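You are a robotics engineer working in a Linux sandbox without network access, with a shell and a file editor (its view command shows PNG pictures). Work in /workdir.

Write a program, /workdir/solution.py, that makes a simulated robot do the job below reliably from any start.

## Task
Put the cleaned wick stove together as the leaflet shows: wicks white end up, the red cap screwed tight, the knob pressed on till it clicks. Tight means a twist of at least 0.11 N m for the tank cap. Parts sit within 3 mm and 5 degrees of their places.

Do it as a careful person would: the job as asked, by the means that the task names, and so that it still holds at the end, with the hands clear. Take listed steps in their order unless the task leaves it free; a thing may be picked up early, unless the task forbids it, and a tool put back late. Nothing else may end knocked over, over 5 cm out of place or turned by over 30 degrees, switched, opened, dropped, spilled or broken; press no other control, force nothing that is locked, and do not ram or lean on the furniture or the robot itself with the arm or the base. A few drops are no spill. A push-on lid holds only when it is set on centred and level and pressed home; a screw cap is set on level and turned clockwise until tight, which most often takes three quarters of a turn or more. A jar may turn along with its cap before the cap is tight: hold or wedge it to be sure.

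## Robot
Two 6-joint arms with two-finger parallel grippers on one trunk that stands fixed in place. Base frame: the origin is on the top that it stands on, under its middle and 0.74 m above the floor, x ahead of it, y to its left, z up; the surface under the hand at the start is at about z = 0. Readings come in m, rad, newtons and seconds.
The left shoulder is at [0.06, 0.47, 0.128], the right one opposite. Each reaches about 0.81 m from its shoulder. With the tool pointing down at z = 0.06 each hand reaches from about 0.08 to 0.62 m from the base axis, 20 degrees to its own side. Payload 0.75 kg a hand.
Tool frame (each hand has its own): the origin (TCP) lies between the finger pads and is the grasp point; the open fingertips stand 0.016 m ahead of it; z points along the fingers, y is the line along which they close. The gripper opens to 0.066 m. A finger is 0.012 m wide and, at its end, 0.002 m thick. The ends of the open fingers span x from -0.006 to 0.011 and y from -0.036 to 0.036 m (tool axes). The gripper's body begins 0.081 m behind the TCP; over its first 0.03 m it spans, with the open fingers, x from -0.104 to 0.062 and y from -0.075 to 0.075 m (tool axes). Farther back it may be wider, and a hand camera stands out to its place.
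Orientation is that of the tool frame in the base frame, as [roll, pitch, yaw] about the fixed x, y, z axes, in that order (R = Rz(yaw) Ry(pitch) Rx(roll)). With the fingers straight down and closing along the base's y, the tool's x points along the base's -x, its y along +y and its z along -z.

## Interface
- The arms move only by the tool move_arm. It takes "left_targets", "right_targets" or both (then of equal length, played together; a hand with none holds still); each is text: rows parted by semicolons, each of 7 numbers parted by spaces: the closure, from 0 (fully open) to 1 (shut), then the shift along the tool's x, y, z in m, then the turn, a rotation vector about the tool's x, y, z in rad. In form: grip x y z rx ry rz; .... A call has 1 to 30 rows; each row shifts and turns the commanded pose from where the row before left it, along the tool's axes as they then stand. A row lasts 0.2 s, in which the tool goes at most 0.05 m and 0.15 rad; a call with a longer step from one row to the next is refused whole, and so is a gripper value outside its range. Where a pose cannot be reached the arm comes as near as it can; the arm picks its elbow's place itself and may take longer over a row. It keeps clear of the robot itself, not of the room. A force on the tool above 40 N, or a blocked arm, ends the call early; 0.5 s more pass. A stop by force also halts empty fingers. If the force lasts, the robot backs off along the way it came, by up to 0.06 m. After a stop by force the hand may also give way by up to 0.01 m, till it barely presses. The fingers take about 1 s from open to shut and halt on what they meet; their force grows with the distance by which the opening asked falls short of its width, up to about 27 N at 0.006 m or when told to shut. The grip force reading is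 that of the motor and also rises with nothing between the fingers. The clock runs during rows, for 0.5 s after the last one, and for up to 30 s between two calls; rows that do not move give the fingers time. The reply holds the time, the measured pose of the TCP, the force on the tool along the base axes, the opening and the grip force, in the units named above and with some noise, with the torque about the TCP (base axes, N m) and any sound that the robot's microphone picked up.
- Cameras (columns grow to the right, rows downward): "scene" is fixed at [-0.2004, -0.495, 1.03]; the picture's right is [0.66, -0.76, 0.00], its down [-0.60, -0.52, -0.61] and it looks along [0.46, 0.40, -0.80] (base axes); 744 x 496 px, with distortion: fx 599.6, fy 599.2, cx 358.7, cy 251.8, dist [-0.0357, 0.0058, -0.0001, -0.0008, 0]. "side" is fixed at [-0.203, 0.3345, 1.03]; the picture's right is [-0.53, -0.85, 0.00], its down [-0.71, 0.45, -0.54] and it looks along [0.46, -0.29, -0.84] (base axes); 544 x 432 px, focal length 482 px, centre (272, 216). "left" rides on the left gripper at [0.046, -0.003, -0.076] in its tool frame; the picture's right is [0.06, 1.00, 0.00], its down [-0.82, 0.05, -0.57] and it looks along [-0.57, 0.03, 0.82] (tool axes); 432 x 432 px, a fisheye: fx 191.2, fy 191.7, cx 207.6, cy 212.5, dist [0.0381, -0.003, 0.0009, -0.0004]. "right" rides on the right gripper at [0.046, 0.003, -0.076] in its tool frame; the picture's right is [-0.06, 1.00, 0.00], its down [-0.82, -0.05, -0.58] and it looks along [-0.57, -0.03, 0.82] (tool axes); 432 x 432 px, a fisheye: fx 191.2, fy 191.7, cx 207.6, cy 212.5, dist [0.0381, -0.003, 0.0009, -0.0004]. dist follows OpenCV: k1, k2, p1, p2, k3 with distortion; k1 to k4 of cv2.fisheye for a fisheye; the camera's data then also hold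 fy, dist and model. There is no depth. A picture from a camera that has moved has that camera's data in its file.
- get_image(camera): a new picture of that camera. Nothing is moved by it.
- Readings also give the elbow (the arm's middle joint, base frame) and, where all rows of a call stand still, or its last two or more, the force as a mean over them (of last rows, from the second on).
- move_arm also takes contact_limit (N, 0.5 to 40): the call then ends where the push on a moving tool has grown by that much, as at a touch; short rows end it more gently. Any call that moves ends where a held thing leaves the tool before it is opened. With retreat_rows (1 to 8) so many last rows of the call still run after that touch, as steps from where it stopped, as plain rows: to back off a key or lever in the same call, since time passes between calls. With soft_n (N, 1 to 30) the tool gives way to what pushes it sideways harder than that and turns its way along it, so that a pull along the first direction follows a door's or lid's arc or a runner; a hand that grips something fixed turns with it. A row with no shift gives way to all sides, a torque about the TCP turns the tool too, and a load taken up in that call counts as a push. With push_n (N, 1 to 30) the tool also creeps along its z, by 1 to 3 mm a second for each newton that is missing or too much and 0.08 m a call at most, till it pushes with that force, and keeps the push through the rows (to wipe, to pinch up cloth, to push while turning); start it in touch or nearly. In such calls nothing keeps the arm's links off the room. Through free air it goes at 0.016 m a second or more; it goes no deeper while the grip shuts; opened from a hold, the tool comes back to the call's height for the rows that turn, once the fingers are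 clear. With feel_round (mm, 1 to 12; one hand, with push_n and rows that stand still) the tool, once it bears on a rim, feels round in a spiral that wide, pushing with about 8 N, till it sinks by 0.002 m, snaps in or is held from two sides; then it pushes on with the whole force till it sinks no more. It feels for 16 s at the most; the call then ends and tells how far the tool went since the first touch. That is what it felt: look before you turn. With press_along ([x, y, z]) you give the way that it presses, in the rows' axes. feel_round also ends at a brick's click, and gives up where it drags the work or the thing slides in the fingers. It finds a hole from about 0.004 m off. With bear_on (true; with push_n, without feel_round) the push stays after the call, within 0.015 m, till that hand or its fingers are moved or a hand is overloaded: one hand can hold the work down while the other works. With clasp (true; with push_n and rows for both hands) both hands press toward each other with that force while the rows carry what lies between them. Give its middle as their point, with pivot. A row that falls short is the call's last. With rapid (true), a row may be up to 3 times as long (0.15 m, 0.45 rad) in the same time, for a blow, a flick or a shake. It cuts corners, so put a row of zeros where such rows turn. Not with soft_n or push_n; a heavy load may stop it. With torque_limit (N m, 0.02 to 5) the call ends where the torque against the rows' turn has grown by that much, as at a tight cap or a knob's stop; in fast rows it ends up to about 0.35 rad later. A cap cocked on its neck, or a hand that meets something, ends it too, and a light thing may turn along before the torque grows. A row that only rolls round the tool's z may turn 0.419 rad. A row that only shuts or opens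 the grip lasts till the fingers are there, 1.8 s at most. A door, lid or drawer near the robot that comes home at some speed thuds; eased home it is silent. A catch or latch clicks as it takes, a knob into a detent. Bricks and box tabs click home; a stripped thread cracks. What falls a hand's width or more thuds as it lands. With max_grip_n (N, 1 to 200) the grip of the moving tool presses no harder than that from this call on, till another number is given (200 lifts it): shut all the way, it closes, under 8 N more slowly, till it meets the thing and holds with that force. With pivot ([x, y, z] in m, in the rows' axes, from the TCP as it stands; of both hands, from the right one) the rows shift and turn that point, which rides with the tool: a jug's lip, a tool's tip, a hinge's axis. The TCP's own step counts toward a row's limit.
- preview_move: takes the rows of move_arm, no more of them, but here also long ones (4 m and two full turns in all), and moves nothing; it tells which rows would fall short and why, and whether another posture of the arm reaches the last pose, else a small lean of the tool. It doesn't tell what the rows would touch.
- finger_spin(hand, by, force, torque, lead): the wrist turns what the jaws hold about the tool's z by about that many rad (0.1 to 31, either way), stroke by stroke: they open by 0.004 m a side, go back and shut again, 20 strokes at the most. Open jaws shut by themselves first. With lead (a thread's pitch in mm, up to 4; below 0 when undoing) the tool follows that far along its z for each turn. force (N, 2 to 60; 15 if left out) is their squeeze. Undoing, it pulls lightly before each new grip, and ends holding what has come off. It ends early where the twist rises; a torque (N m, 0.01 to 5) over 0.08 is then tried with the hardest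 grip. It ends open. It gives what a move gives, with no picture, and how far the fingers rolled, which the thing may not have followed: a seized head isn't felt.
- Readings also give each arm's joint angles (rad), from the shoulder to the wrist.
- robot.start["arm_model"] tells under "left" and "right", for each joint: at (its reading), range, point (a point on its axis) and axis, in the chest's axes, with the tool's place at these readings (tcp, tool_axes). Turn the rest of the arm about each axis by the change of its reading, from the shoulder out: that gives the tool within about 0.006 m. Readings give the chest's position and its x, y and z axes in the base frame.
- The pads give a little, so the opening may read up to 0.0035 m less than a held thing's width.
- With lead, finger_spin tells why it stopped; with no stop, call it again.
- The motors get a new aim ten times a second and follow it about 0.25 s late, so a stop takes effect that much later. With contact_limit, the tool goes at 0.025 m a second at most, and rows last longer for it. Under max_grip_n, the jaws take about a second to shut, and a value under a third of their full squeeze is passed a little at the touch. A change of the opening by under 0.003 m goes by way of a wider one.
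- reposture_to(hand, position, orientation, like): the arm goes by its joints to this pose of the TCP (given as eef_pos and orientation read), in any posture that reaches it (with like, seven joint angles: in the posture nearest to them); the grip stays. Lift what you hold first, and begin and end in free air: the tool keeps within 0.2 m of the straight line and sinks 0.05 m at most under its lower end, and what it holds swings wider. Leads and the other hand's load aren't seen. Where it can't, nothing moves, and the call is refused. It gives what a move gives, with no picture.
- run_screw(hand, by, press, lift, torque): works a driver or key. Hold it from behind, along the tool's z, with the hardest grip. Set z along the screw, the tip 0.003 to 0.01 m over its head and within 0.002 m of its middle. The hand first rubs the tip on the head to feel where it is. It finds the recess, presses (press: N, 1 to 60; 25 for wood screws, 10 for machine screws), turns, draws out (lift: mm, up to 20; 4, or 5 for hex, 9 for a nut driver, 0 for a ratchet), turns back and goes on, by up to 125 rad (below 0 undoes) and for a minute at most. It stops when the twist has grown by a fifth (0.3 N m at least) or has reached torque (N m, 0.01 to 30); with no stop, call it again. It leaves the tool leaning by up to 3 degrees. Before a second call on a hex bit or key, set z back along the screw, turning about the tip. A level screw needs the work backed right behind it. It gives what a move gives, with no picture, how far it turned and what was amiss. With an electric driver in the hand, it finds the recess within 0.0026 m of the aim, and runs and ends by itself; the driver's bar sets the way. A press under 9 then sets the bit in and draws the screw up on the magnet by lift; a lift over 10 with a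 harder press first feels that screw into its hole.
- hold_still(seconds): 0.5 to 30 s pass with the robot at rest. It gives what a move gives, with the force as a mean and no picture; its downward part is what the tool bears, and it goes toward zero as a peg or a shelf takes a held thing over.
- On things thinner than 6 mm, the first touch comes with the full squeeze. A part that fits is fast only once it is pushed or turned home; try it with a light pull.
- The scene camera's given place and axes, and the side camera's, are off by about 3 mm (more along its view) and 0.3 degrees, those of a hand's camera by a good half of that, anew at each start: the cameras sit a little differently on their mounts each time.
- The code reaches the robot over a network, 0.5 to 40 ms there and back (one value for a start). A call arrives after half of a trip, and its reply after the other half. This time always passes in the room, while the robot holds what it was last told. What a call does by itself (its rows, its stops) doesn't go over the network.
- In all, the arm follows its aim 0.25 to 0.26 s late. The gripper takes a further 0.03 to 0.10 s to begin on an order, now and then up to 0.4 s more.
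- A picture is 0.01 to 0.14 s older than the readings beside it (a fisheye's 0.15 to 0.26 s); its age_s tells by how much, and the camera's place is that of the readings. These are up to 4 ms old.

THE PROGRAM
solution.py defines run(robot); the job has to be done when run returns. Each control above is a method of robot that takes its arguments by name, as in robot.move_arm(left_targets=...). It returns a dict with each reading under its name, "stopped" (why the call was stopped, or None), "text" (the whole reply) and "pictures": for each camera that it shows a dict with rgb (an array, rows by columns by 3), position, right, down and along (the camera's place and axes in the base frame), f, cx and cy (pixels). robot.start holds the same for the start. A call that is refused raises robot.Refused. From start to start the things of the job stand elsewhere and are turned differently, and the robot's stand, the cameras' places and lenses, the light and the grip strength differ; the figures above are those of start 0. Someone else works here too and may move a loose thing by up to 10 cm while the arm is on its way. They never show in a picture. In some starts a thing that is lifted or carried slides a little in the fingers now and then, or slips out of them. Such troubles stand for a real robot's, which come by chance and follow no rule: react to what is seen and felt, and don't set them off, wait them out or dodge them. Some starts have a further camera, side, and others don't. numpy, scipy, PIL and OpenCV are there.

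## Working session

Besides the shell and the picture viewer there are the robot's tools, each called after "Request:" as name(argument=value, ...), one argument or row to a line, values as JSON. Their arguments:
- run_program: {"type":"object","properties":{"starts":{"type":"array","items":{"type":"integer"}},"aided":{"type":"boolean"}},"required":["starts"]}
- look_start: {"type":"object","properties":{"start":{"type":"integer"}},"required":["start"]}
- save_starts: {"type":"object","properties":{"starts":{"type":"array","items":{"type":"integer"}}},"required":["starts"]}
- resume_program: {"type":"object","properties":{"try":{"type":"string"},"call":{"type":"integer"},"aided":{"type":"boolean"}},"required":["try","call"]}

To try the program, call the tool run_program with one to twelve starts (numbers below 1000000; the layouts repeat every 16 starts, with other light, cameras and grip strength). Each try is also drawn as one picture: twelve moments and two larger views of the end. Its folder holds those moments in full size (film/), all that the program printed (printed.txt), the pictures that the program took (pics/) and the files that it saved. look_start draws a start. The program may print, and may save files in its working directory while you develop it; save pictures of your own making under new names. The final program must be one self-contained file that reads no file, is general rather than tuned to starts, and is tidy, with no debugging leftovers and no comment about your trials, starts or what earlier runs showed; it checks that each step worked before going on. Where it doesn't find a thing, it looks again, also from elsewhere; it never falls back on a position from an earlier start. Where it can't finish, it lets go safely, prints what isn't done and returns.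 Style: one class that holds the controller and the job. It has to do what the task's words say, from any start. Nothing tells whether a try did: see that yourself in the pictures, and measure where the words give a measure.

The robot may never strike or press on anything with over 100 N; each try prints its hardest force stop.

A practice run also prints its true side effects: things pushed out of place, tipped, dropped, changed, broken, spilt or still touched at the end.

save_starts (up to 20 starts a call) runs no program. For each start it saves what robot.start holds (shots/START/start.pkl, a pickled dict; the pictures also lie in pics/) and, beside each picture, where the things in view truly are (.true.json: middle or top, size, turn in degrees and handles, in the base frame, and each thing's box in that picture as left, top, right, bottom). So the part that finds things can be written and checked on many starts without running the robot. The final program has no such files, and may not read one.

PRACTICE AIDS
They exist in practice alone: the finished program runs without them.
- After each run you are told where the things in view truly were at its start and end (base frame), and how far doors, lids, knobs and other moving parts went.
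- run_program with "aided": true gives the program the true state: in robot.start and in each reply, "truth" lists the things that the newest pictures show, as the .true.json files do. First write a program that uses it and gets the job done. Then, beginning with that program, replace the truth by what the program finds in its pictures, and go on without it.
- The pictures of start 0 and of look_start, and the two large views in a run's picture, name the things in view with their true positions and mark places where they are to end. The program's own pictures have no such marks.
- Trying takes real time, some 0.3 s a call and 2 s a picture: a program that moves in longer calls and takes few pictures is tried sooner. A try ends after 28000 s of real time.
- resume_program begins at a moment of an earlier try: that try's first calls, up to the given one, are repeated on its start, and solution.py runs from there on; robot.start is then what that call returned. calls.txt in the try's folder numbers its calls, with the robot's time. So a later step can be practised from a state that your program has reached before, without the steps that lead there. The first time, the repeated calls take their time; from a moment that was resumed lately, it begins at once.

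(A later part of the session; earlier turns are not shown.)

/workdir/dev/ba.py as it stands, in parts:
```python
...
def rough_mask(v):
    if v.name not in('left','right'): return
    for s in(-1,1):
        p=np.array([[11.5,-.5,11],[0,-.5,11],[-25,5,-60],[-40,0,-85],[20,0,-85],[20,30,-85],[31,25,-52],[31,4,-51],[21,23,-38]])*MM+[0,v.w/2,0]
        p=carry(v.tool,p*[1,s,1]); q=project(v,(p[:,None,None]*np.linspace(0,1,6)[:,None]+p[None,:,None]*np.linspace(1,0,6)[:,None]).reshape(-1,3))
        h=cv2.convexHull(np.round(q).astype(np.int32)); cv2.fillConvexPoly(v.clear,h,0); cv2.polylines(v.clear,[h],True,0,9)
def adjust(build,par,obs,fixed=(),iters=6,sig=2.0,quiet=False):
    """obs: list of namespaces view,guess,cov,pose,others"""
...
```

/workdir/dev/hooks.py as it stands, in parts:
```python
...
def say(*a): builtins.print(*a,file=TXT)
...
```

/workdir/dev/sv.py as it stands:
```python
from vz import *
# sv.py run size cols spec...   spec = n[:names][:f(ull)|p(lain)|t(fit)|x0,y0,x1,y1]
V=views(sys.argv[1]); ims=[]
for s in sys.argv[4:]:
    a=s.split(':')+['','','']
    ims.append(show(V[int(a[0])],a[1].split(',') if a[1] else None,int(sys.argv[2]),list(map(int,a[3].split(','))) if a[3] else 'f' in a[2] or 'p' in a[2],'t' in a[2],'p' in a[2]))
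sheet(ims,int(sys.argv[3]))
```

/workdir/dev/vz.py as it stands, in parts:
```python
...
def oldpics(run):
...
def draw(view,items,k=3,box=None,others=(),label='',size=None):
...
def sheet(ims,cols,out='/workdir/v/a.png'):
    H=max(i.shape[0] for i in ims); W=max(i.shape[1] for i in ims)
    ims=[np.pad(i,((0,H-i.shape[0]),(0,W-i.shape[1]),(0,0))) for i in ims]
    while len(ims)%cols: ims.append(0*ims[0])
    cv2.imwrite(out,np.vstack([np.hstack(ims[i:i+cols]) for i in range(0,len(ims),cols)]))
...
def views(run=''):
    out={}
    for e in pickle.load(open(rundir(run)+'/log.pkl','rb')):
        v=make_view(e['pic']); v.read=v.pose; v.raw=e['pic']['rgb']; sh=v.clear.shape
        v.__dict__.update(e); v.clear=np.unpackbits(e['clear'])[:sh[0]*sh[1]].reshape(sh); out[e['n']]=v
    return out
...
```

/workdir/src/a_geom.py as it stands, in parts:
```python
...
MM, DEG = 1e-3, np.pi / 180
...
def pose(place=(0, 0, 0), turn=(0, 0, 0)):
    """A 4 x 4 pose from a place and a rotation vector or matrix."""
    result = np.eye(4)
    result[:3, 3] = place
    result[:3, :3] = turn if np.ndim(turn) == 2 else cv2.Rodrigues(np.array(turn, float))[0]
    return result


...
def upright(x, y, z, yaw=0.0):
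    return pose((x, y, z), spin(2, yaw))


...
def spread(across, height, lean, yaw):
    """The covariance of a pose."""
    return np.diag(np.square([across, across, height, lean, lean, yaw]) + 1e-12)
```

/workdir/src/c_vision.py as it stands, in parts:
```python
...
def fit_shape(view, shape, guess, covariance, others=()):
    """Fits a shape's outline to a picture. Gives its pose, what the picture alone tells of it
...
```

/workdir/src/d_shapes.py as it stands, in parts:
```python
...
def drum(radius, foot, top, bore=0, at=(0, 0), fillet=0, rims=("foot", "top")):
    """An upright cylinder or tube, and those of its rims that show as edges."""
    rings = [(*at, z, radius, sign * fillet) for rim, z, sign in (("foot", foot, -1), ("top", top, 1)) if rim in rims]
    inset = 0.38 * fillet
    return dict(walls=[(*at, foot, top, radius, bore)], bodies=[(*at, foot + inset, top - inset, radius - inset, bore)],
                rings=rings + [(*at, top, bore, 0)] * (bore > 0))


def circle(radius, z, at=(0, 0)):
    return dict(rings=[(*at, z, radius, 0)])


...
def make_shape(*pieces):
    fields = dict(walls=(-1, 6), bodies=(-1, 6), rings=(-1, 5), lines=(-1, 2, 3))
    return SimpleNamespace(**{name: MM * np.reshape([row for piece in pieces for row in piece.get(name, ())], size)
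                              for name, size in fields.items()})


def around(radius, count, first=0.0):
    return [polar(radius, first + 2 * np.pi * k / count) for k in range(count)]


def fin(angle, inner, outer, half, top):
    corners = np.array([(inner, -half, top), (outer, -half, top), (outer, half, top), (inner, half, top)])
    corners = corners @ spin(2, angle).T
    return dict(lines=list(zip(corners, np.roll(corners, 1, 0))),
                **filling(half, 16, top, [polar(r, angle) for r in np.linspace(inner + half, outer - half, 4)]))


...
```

View /workdir/v/b.png

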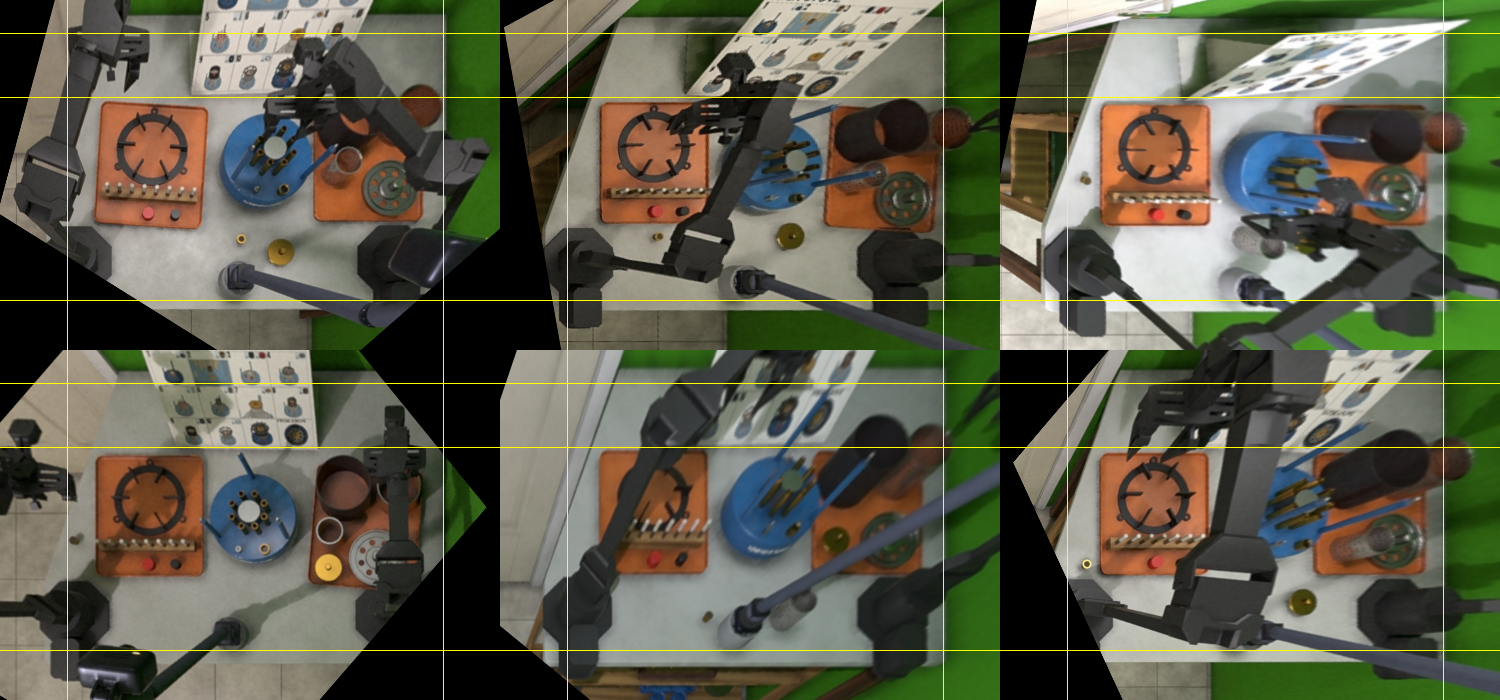

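View /workdir/v/a.png

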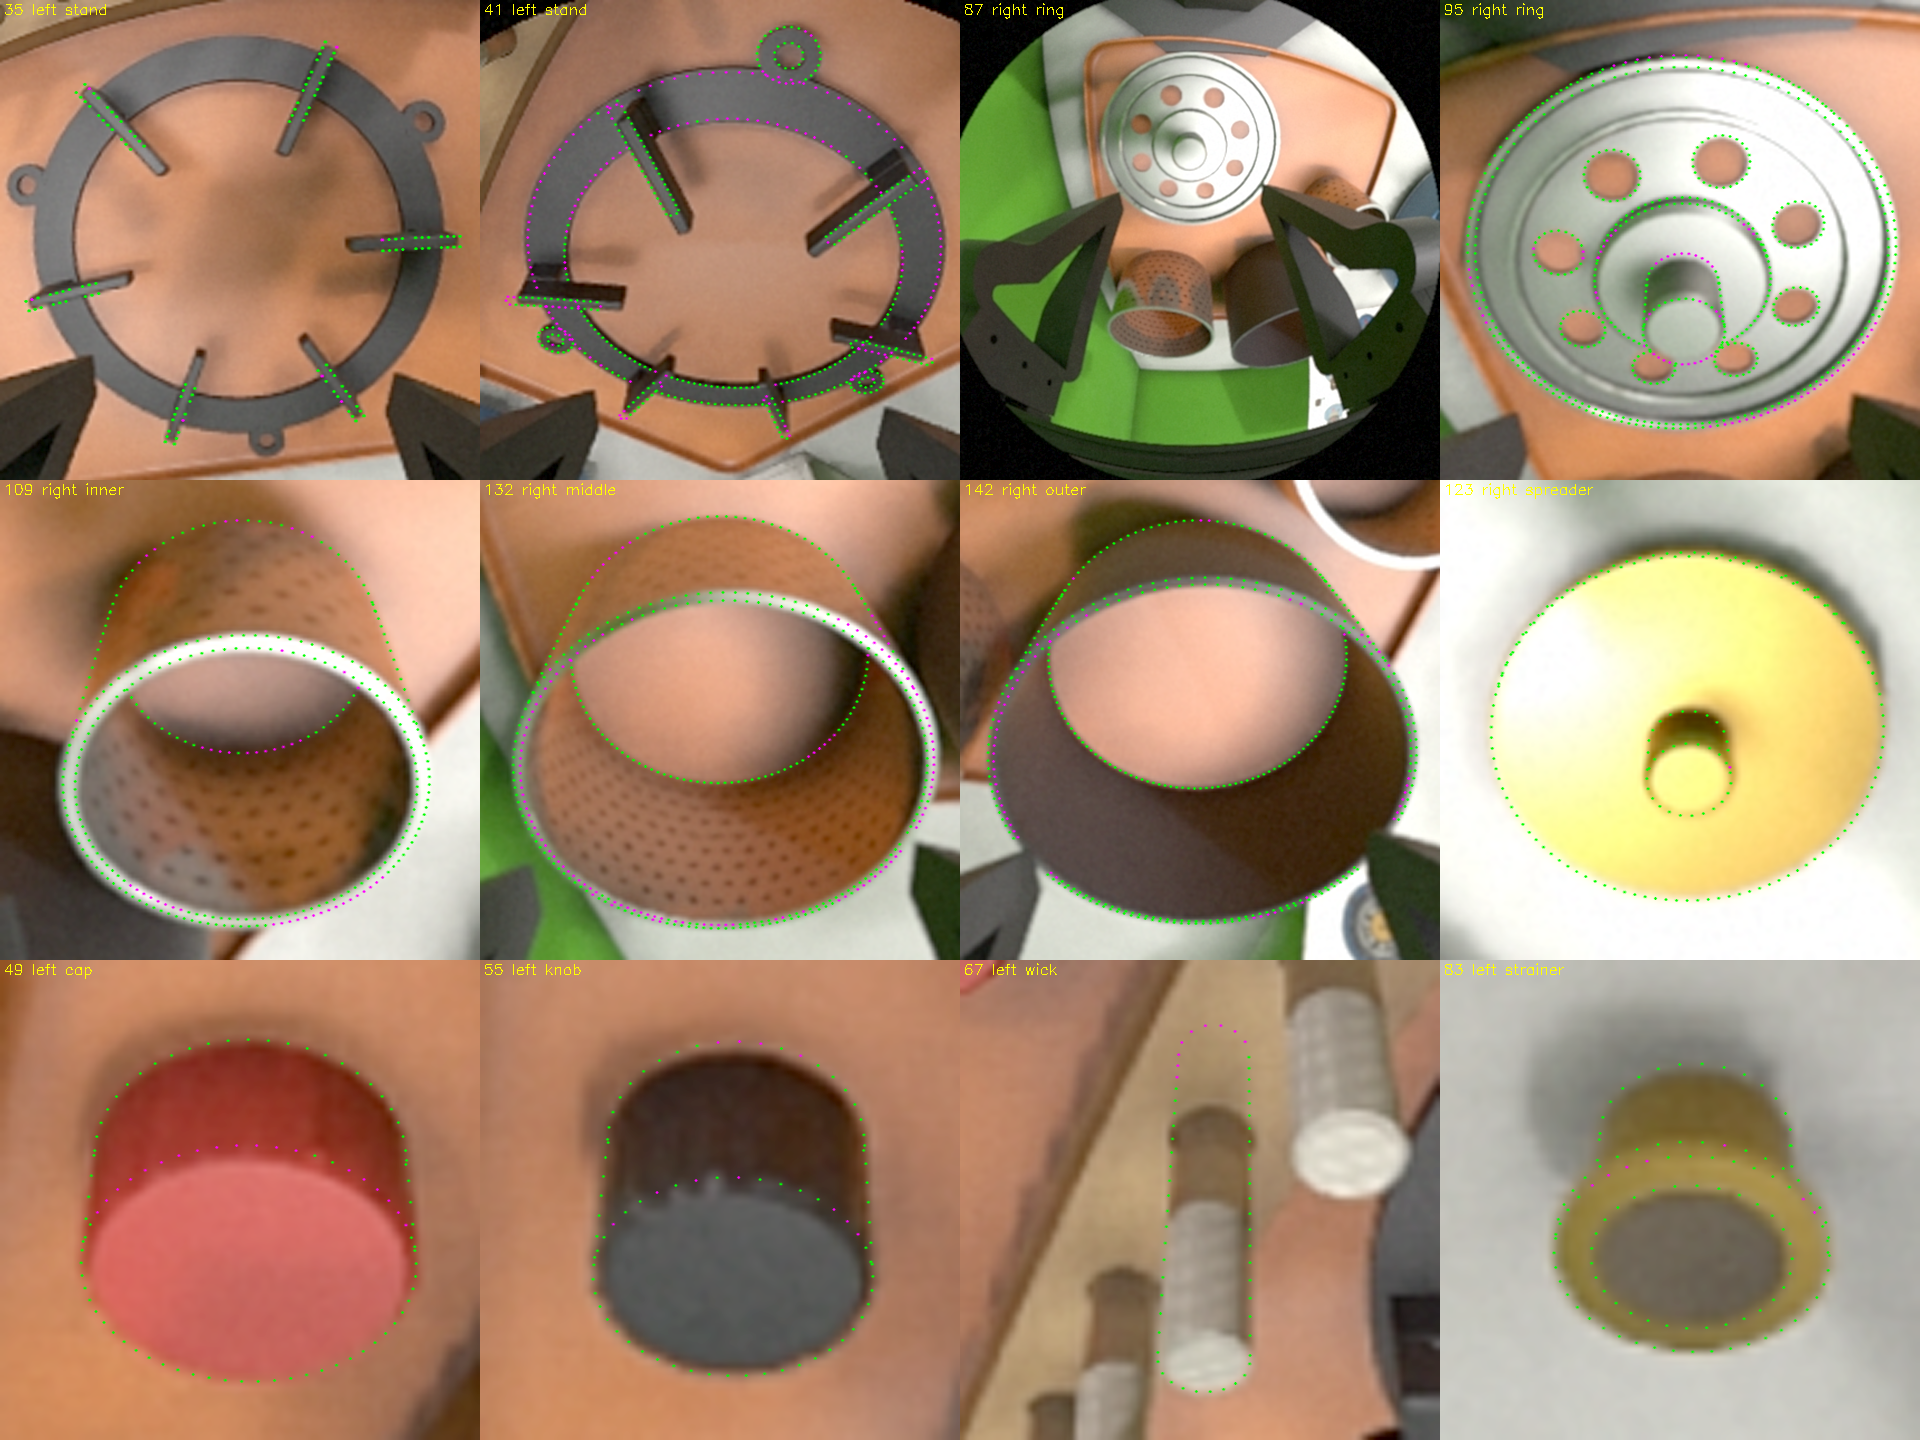

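```bash
cd /workdir/dev
cat > ba3.py <<'E'
from ba import *
V=views('010_start3'); O=oldpics('004_start0')
T0=dict(strainer=(.12,-.015,0,0),ring=(.271,-.459,.004,0),spreader=(.083,-.135,0,0),stand=(.389,.246,.004,-4*DEG),cap=(.197,.26,.004,0),knob=(.191,.18,.004,0),inner=(.319,-.295,.004,0))
def go(name,build,par,fixed,old=(),new=None):
    obs=[]; S=build(**par)
    for v in V.values():
        if v.tag==name or v.n in (new or []):
            G=[f for n,f in v.things if n==name][0]; C=spread(.003,.002,.003,.02 if name in('ring','stand') else 0); f=fit_shape(v,S,G,C)
            obs.append(SimpleNamespace(view=v,guess=G,pose=f.pose,cov=C))
    for k in old:
        v=O[k]; rough_mask(v); G=upright(*T0[name]); C=spread(.008,.004,.02,.03 if name in('ring','stand') else 0); f=fit_shape(v,S,G,C); f=fit_shape(v,S,f.pose,C/4)
        obs.append(SimpleNamespace(view=v,guess=G,pose=f.pose,cov=C))
    print(name); par=adjust(build,par,obs,fixed,iters=8,sig=1.5); print([o.pose[:3,3]/MM for o in obs[:2]])
    return [draw(o.view,[(build(**par),o.pose)],size=480) for o in (obs[1],obs[-1])]
ims=[]
ims+=go('strainer',lambda r,z,m:make_shape(drum(r, 0, z, rims=("foot",)), drum(13, z, 18), circle(m, 18)),dict(r=9.7,z=16,m=9.3),[],['036','039'])
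ims+=go('cap',lambda r,t:make_shape(drum(r,0,17,rims=('foot',)),circle(t,18)),dict(r=18,t=17),['r'],['077','079'])
ims+=go('knob',lambda r,t,h:make_shape(drum(r,0,h-1,rims=('foot',)),circle(t,h)),dict(r=13.5,t=13,h=21),[],['077','079','082'])
ims+=go('ring',lambda zl,rl,rs,zs,rb,rh,zp,rt:make_shape(drum(82,0,zl,rl),drum(rs,zp,zs,rims=('foot',)),drum(rb,zs,40,fillet=1,rims=('top',)),*[circle(rh,zp,at) for at in around(rt,8,22.5*DEG)]),dict(zl=7,rl=80,rs=33,zs=9,rb=13,rh=9.5,zp=3,rt=48),['zs'],['054','058'])
ims+=go('spreader',lambda z0,z1,rb:make_shape(drum(40,z0,z1),drum(rb,z1,27)),dict(z0=9,z1=12,rb=8),[],['041','043'])
ims+=go('stand',lambda ro,ri,z,eo,ei,rp,fi,fo,fh:make_shape(drum(ro,0,z,ri),circle(ri,0),*[drum(eo,0,z,ei,at) for at in around(rp,3)],*[fin((30+60*k)*DEG,fi,fo,fh,32) for k in range(6)]),dict(ro=104,ri=85,z=3,eo=11,ei=5.2,rp=113,fi=52,fo=104,fh=2.5),['rp'],['062','064','066'])
for n,R,h in(('inner',37.5,70),('middle',61.5,85),('outer',77.5,100)): ims+=go(n,lambda b:make_shape(drum(R,0,h,b,rims=('top',))),dict(b=R-3),[])[:1]
sheet([cv2.resize(i,(380,380)) for i in ims],5)
E
python3 ba3.py
```

```text
strainer
support,rms [0.5  0.39]
r=9.24(0.27) z=16.79(0.32) m=8.99(0.11)
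[array([136.11, 234.89,  -0.38]), array([136.93, 234.46,   0.59])]
cap
support,rms [0.74 0.23]
t=16.73(0.10)
[array([212.6 , 243.17,   3.73]), array([213.54, 243.79,   5.58])]
knob
support,rms [0.78 0.29]
r=14.07(0.16) t=12.91(0.13) h=21.56(0.34)
[array([212.24, 163.34,   5.74]), array([213.31, 162.35,   3.32])]
ringTraceback (most recent call last):
  File "/workdir/dev/ba3.py", line 19, in <module>
    ims+=go('ring',lambda zl,rl,rs,zs,rb,rh,zp,rt:make_shape(drum(82,0,zl,rl),drum(rs,zp,zs,rims=('foot',)),drum(rb,zs,40,fillet=1,rims=('top',)),*[circle(rh,zp,at) for at in around(rt,8,22.5*DEG)]),dict(zl=7,rl=80,rs=33,zs=9,rb=13,rh=9.5,zp=3,rt=48),['zs'],['054','058'])
         ~~^^^^^^^^^^^^^^^^^^^^^^^^^^^^^^^^^^^^^^^^^^^^^^^^^^^^^^^^^^^^^^^^^^^^^^^^^^^^^^^^^^^^^^^^^^^^^^^^^^^^^^^^^^^^^^^^^^^^^^^^^^^^^^^^^^^^^^^^^^^^^^^^^^^^^^^^^^^^^^^^^^^^^^^^^^^^^^^^^^^^^^^^^^^^^^^^^^^^^^^^^^^^^^^^^^^^^^^^^^^^^^^^^^^^^^^^^^^^^^^^^^^^^^^^^^^^^^^^^^^^^
  File "/workdir/dev/ba3.py", line 13, in go
    print(name); par=adjust(build,par,obs,fixed,iters=8,sig=1.5); print([o.pose[:3,3]/MM for o in obs[:2]])
                     ~~~~~~^^^^^^^^^^^^^^^^^^^^^^^^^^^^^^^^^^^^^
  File "/workdir/dev/ba.py", line 20, in adjust
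    shape=build(**par); H=np.eye(len(names))/sig**2; g=np.array([p0[k]-par[k] for k in names])/sig**2
  File "/workdir/dev/ba3.py", line 19, in <lambda>
    ims+=go('ring',lambda zl,rl,rs,zs,rb,rh,zp,rt:make_shape(drum(82,0,zl,rl),drum(rs,zp,zs,rims=('foot',)),drum(rb,zs,40,fillet=1,rims=('top',)),*[circle(rh,zp,at) for at in around(rt,8,22.5*DEG)]),dict(zl=7,rl=80,rs=33,zs=9,rb=13,rh=9.5,zp=3,rt=48),['zs'],['054','058'])
                                                             ~~~~^^^^^^^^^^^^
  File "/workdir/src/d_shapes.py", line 10, in drum
    rings=rings + [(*at, top, bore, 0)] * (bore > 0))
                  ~~~~~~~~~~~~~~~~~~~~~~^~~~~~~~~~~~
TypeError: can't multiply sequence by non-int of type 'numpy.bool'
```

View /workdir/v/a.png

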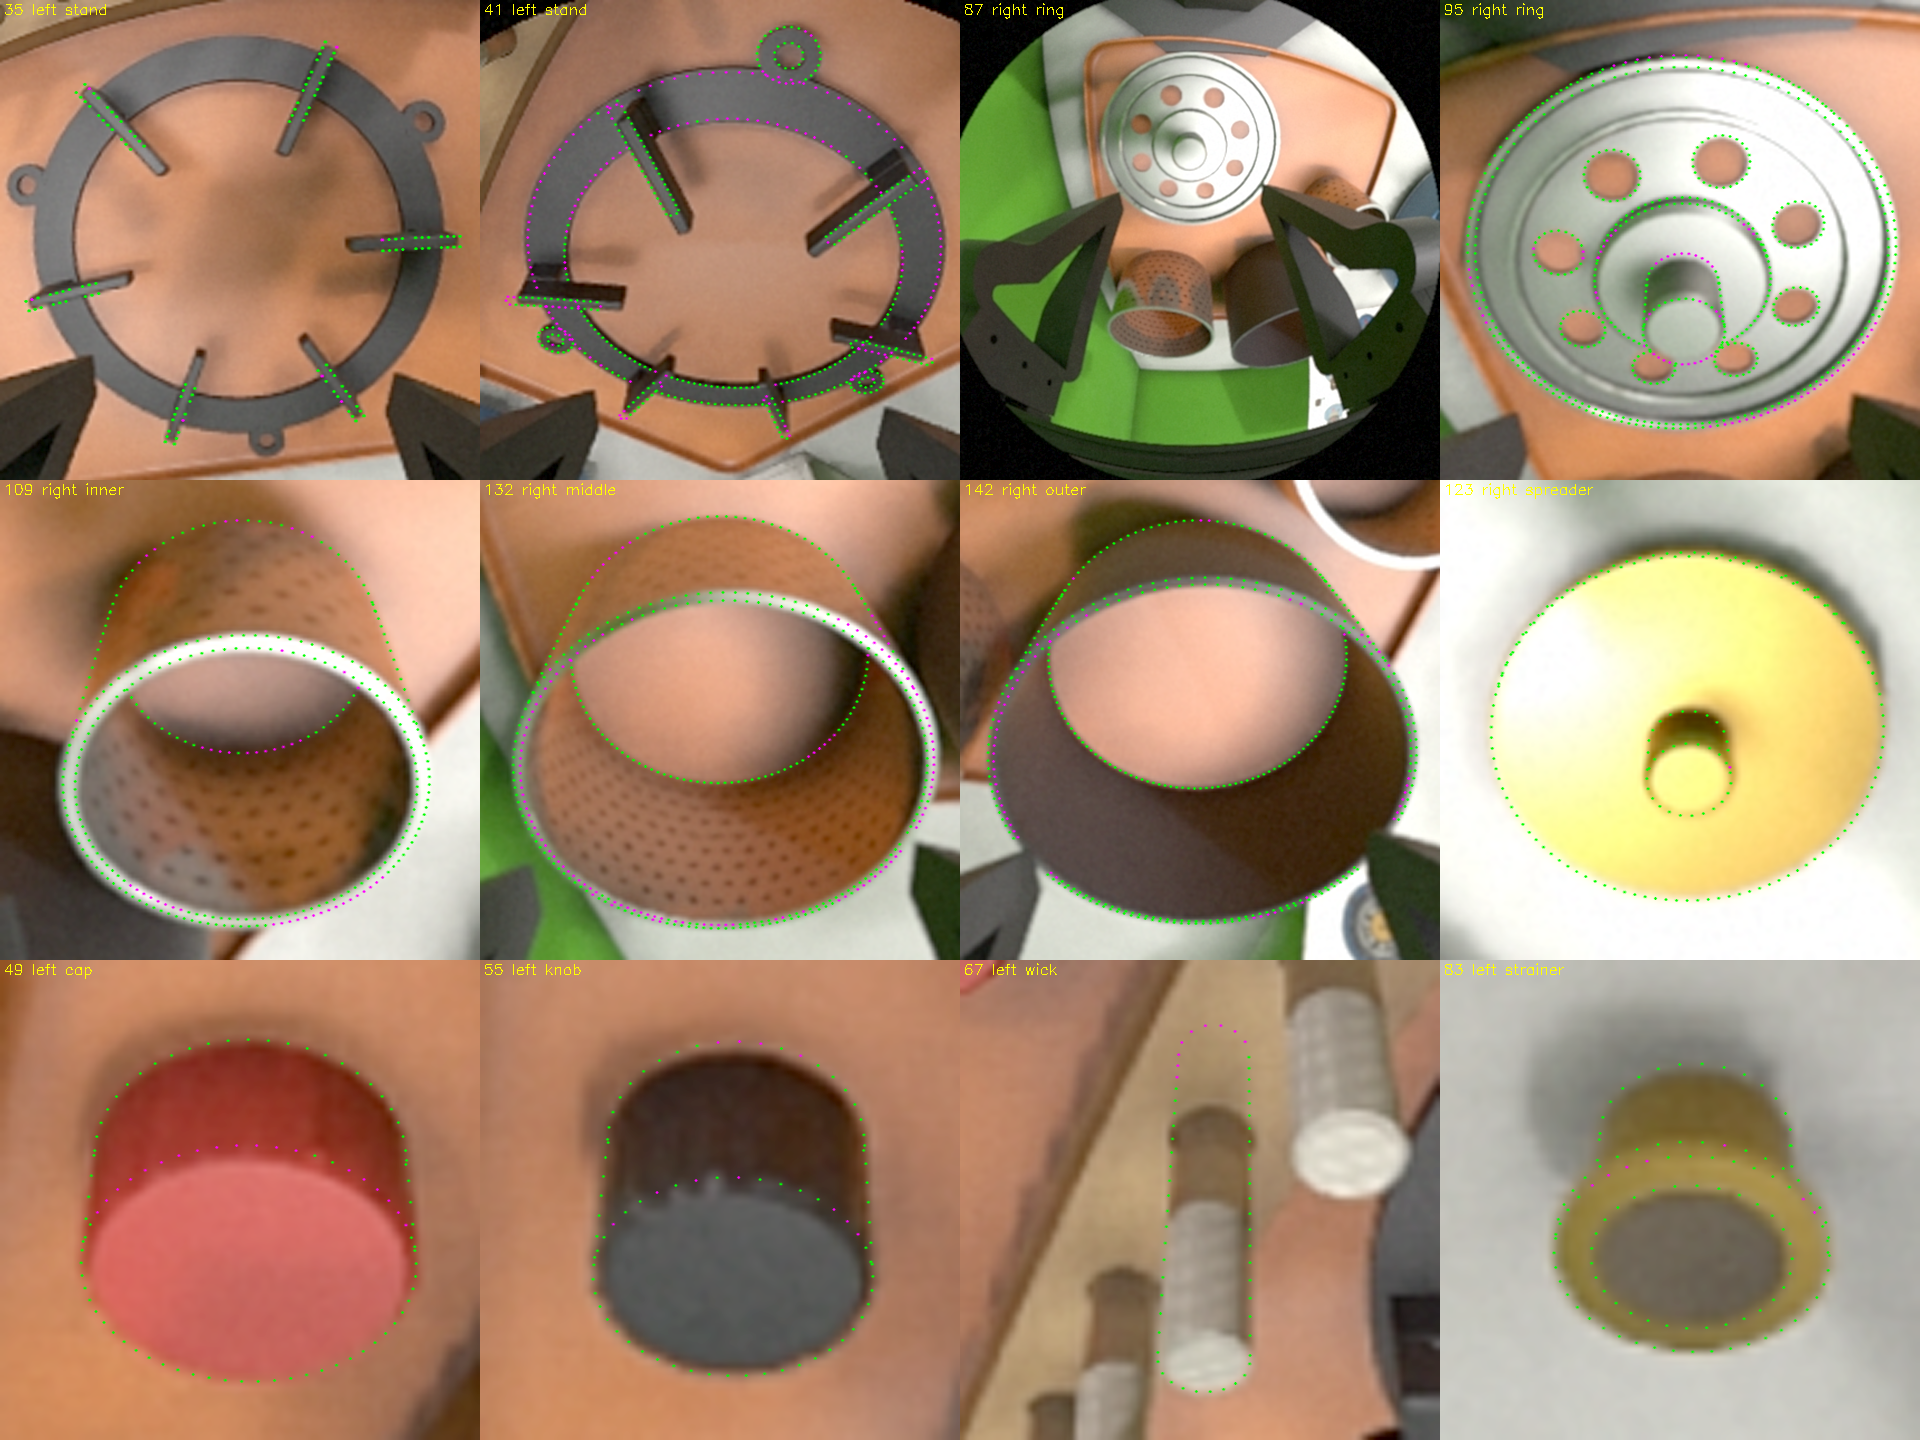

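```bash
cd /workdir/dev && sed -i 's/rings=rings + \[(\*at, top, bore, 0)\] \* (bore > 0))/rings=rings + ([(*at, top, bore, 0)] if bore else []))/' ../src/d_shapes.py && python3 ba3.py | tail -n +13
```

```text
ring
support,rms [0.71 0.38]
zl=8.84(0.46) rl=79.12(0.08) rs=33.61(0.11) rb=13.61(0.13) rh=9.16(0.05) zp=4.07(0.45) rt=47.78(0.08)
[array([ 245.7 , -494.73,    3.27]), array([ 246.47, -494.36,    2.68])]
spreader
support,rms [0.75 0.34]
z0=10.03(0.35) z1=12.07(0.30) rb=8.18(0.09)
[array([ 137.32, -161.8 ,   -1.6 ]), array([ 137.34, -161.14,   -3.2 ])]
stand
support,rms [0.69 0.32]
ro=106.09(0.10) ri=84.30(0.08) z=5.13(0.12) eo=11.03(0.07) ei=5.03(0.10) fi=50.82(0.21) fo=102.36(0.32) fh=2.63(0.04)
[array([408.45, 243.76,   3.16]), array([408.22, 245.1 ,   4.54])]
inner
support,rms [0.79 0.3 ]
b=34.04(0.08)
[array([ 305.41, -334.13,    4.82]), array([ 305.11, -334.46,    4.07])]
middle
support,rms [0.73 0.35]
b=57.83(0.09)
[array([ 431.52, -527.8 ,    4.74]), array([ 431.59, -527.6 ,    3.15])]
outer
support,rms [0.65 0.32]
b=74.54(0.11)
[array([ 430.93, -372.19,    3.49]), array([ 431.52, -372.21,    2.33])]
```

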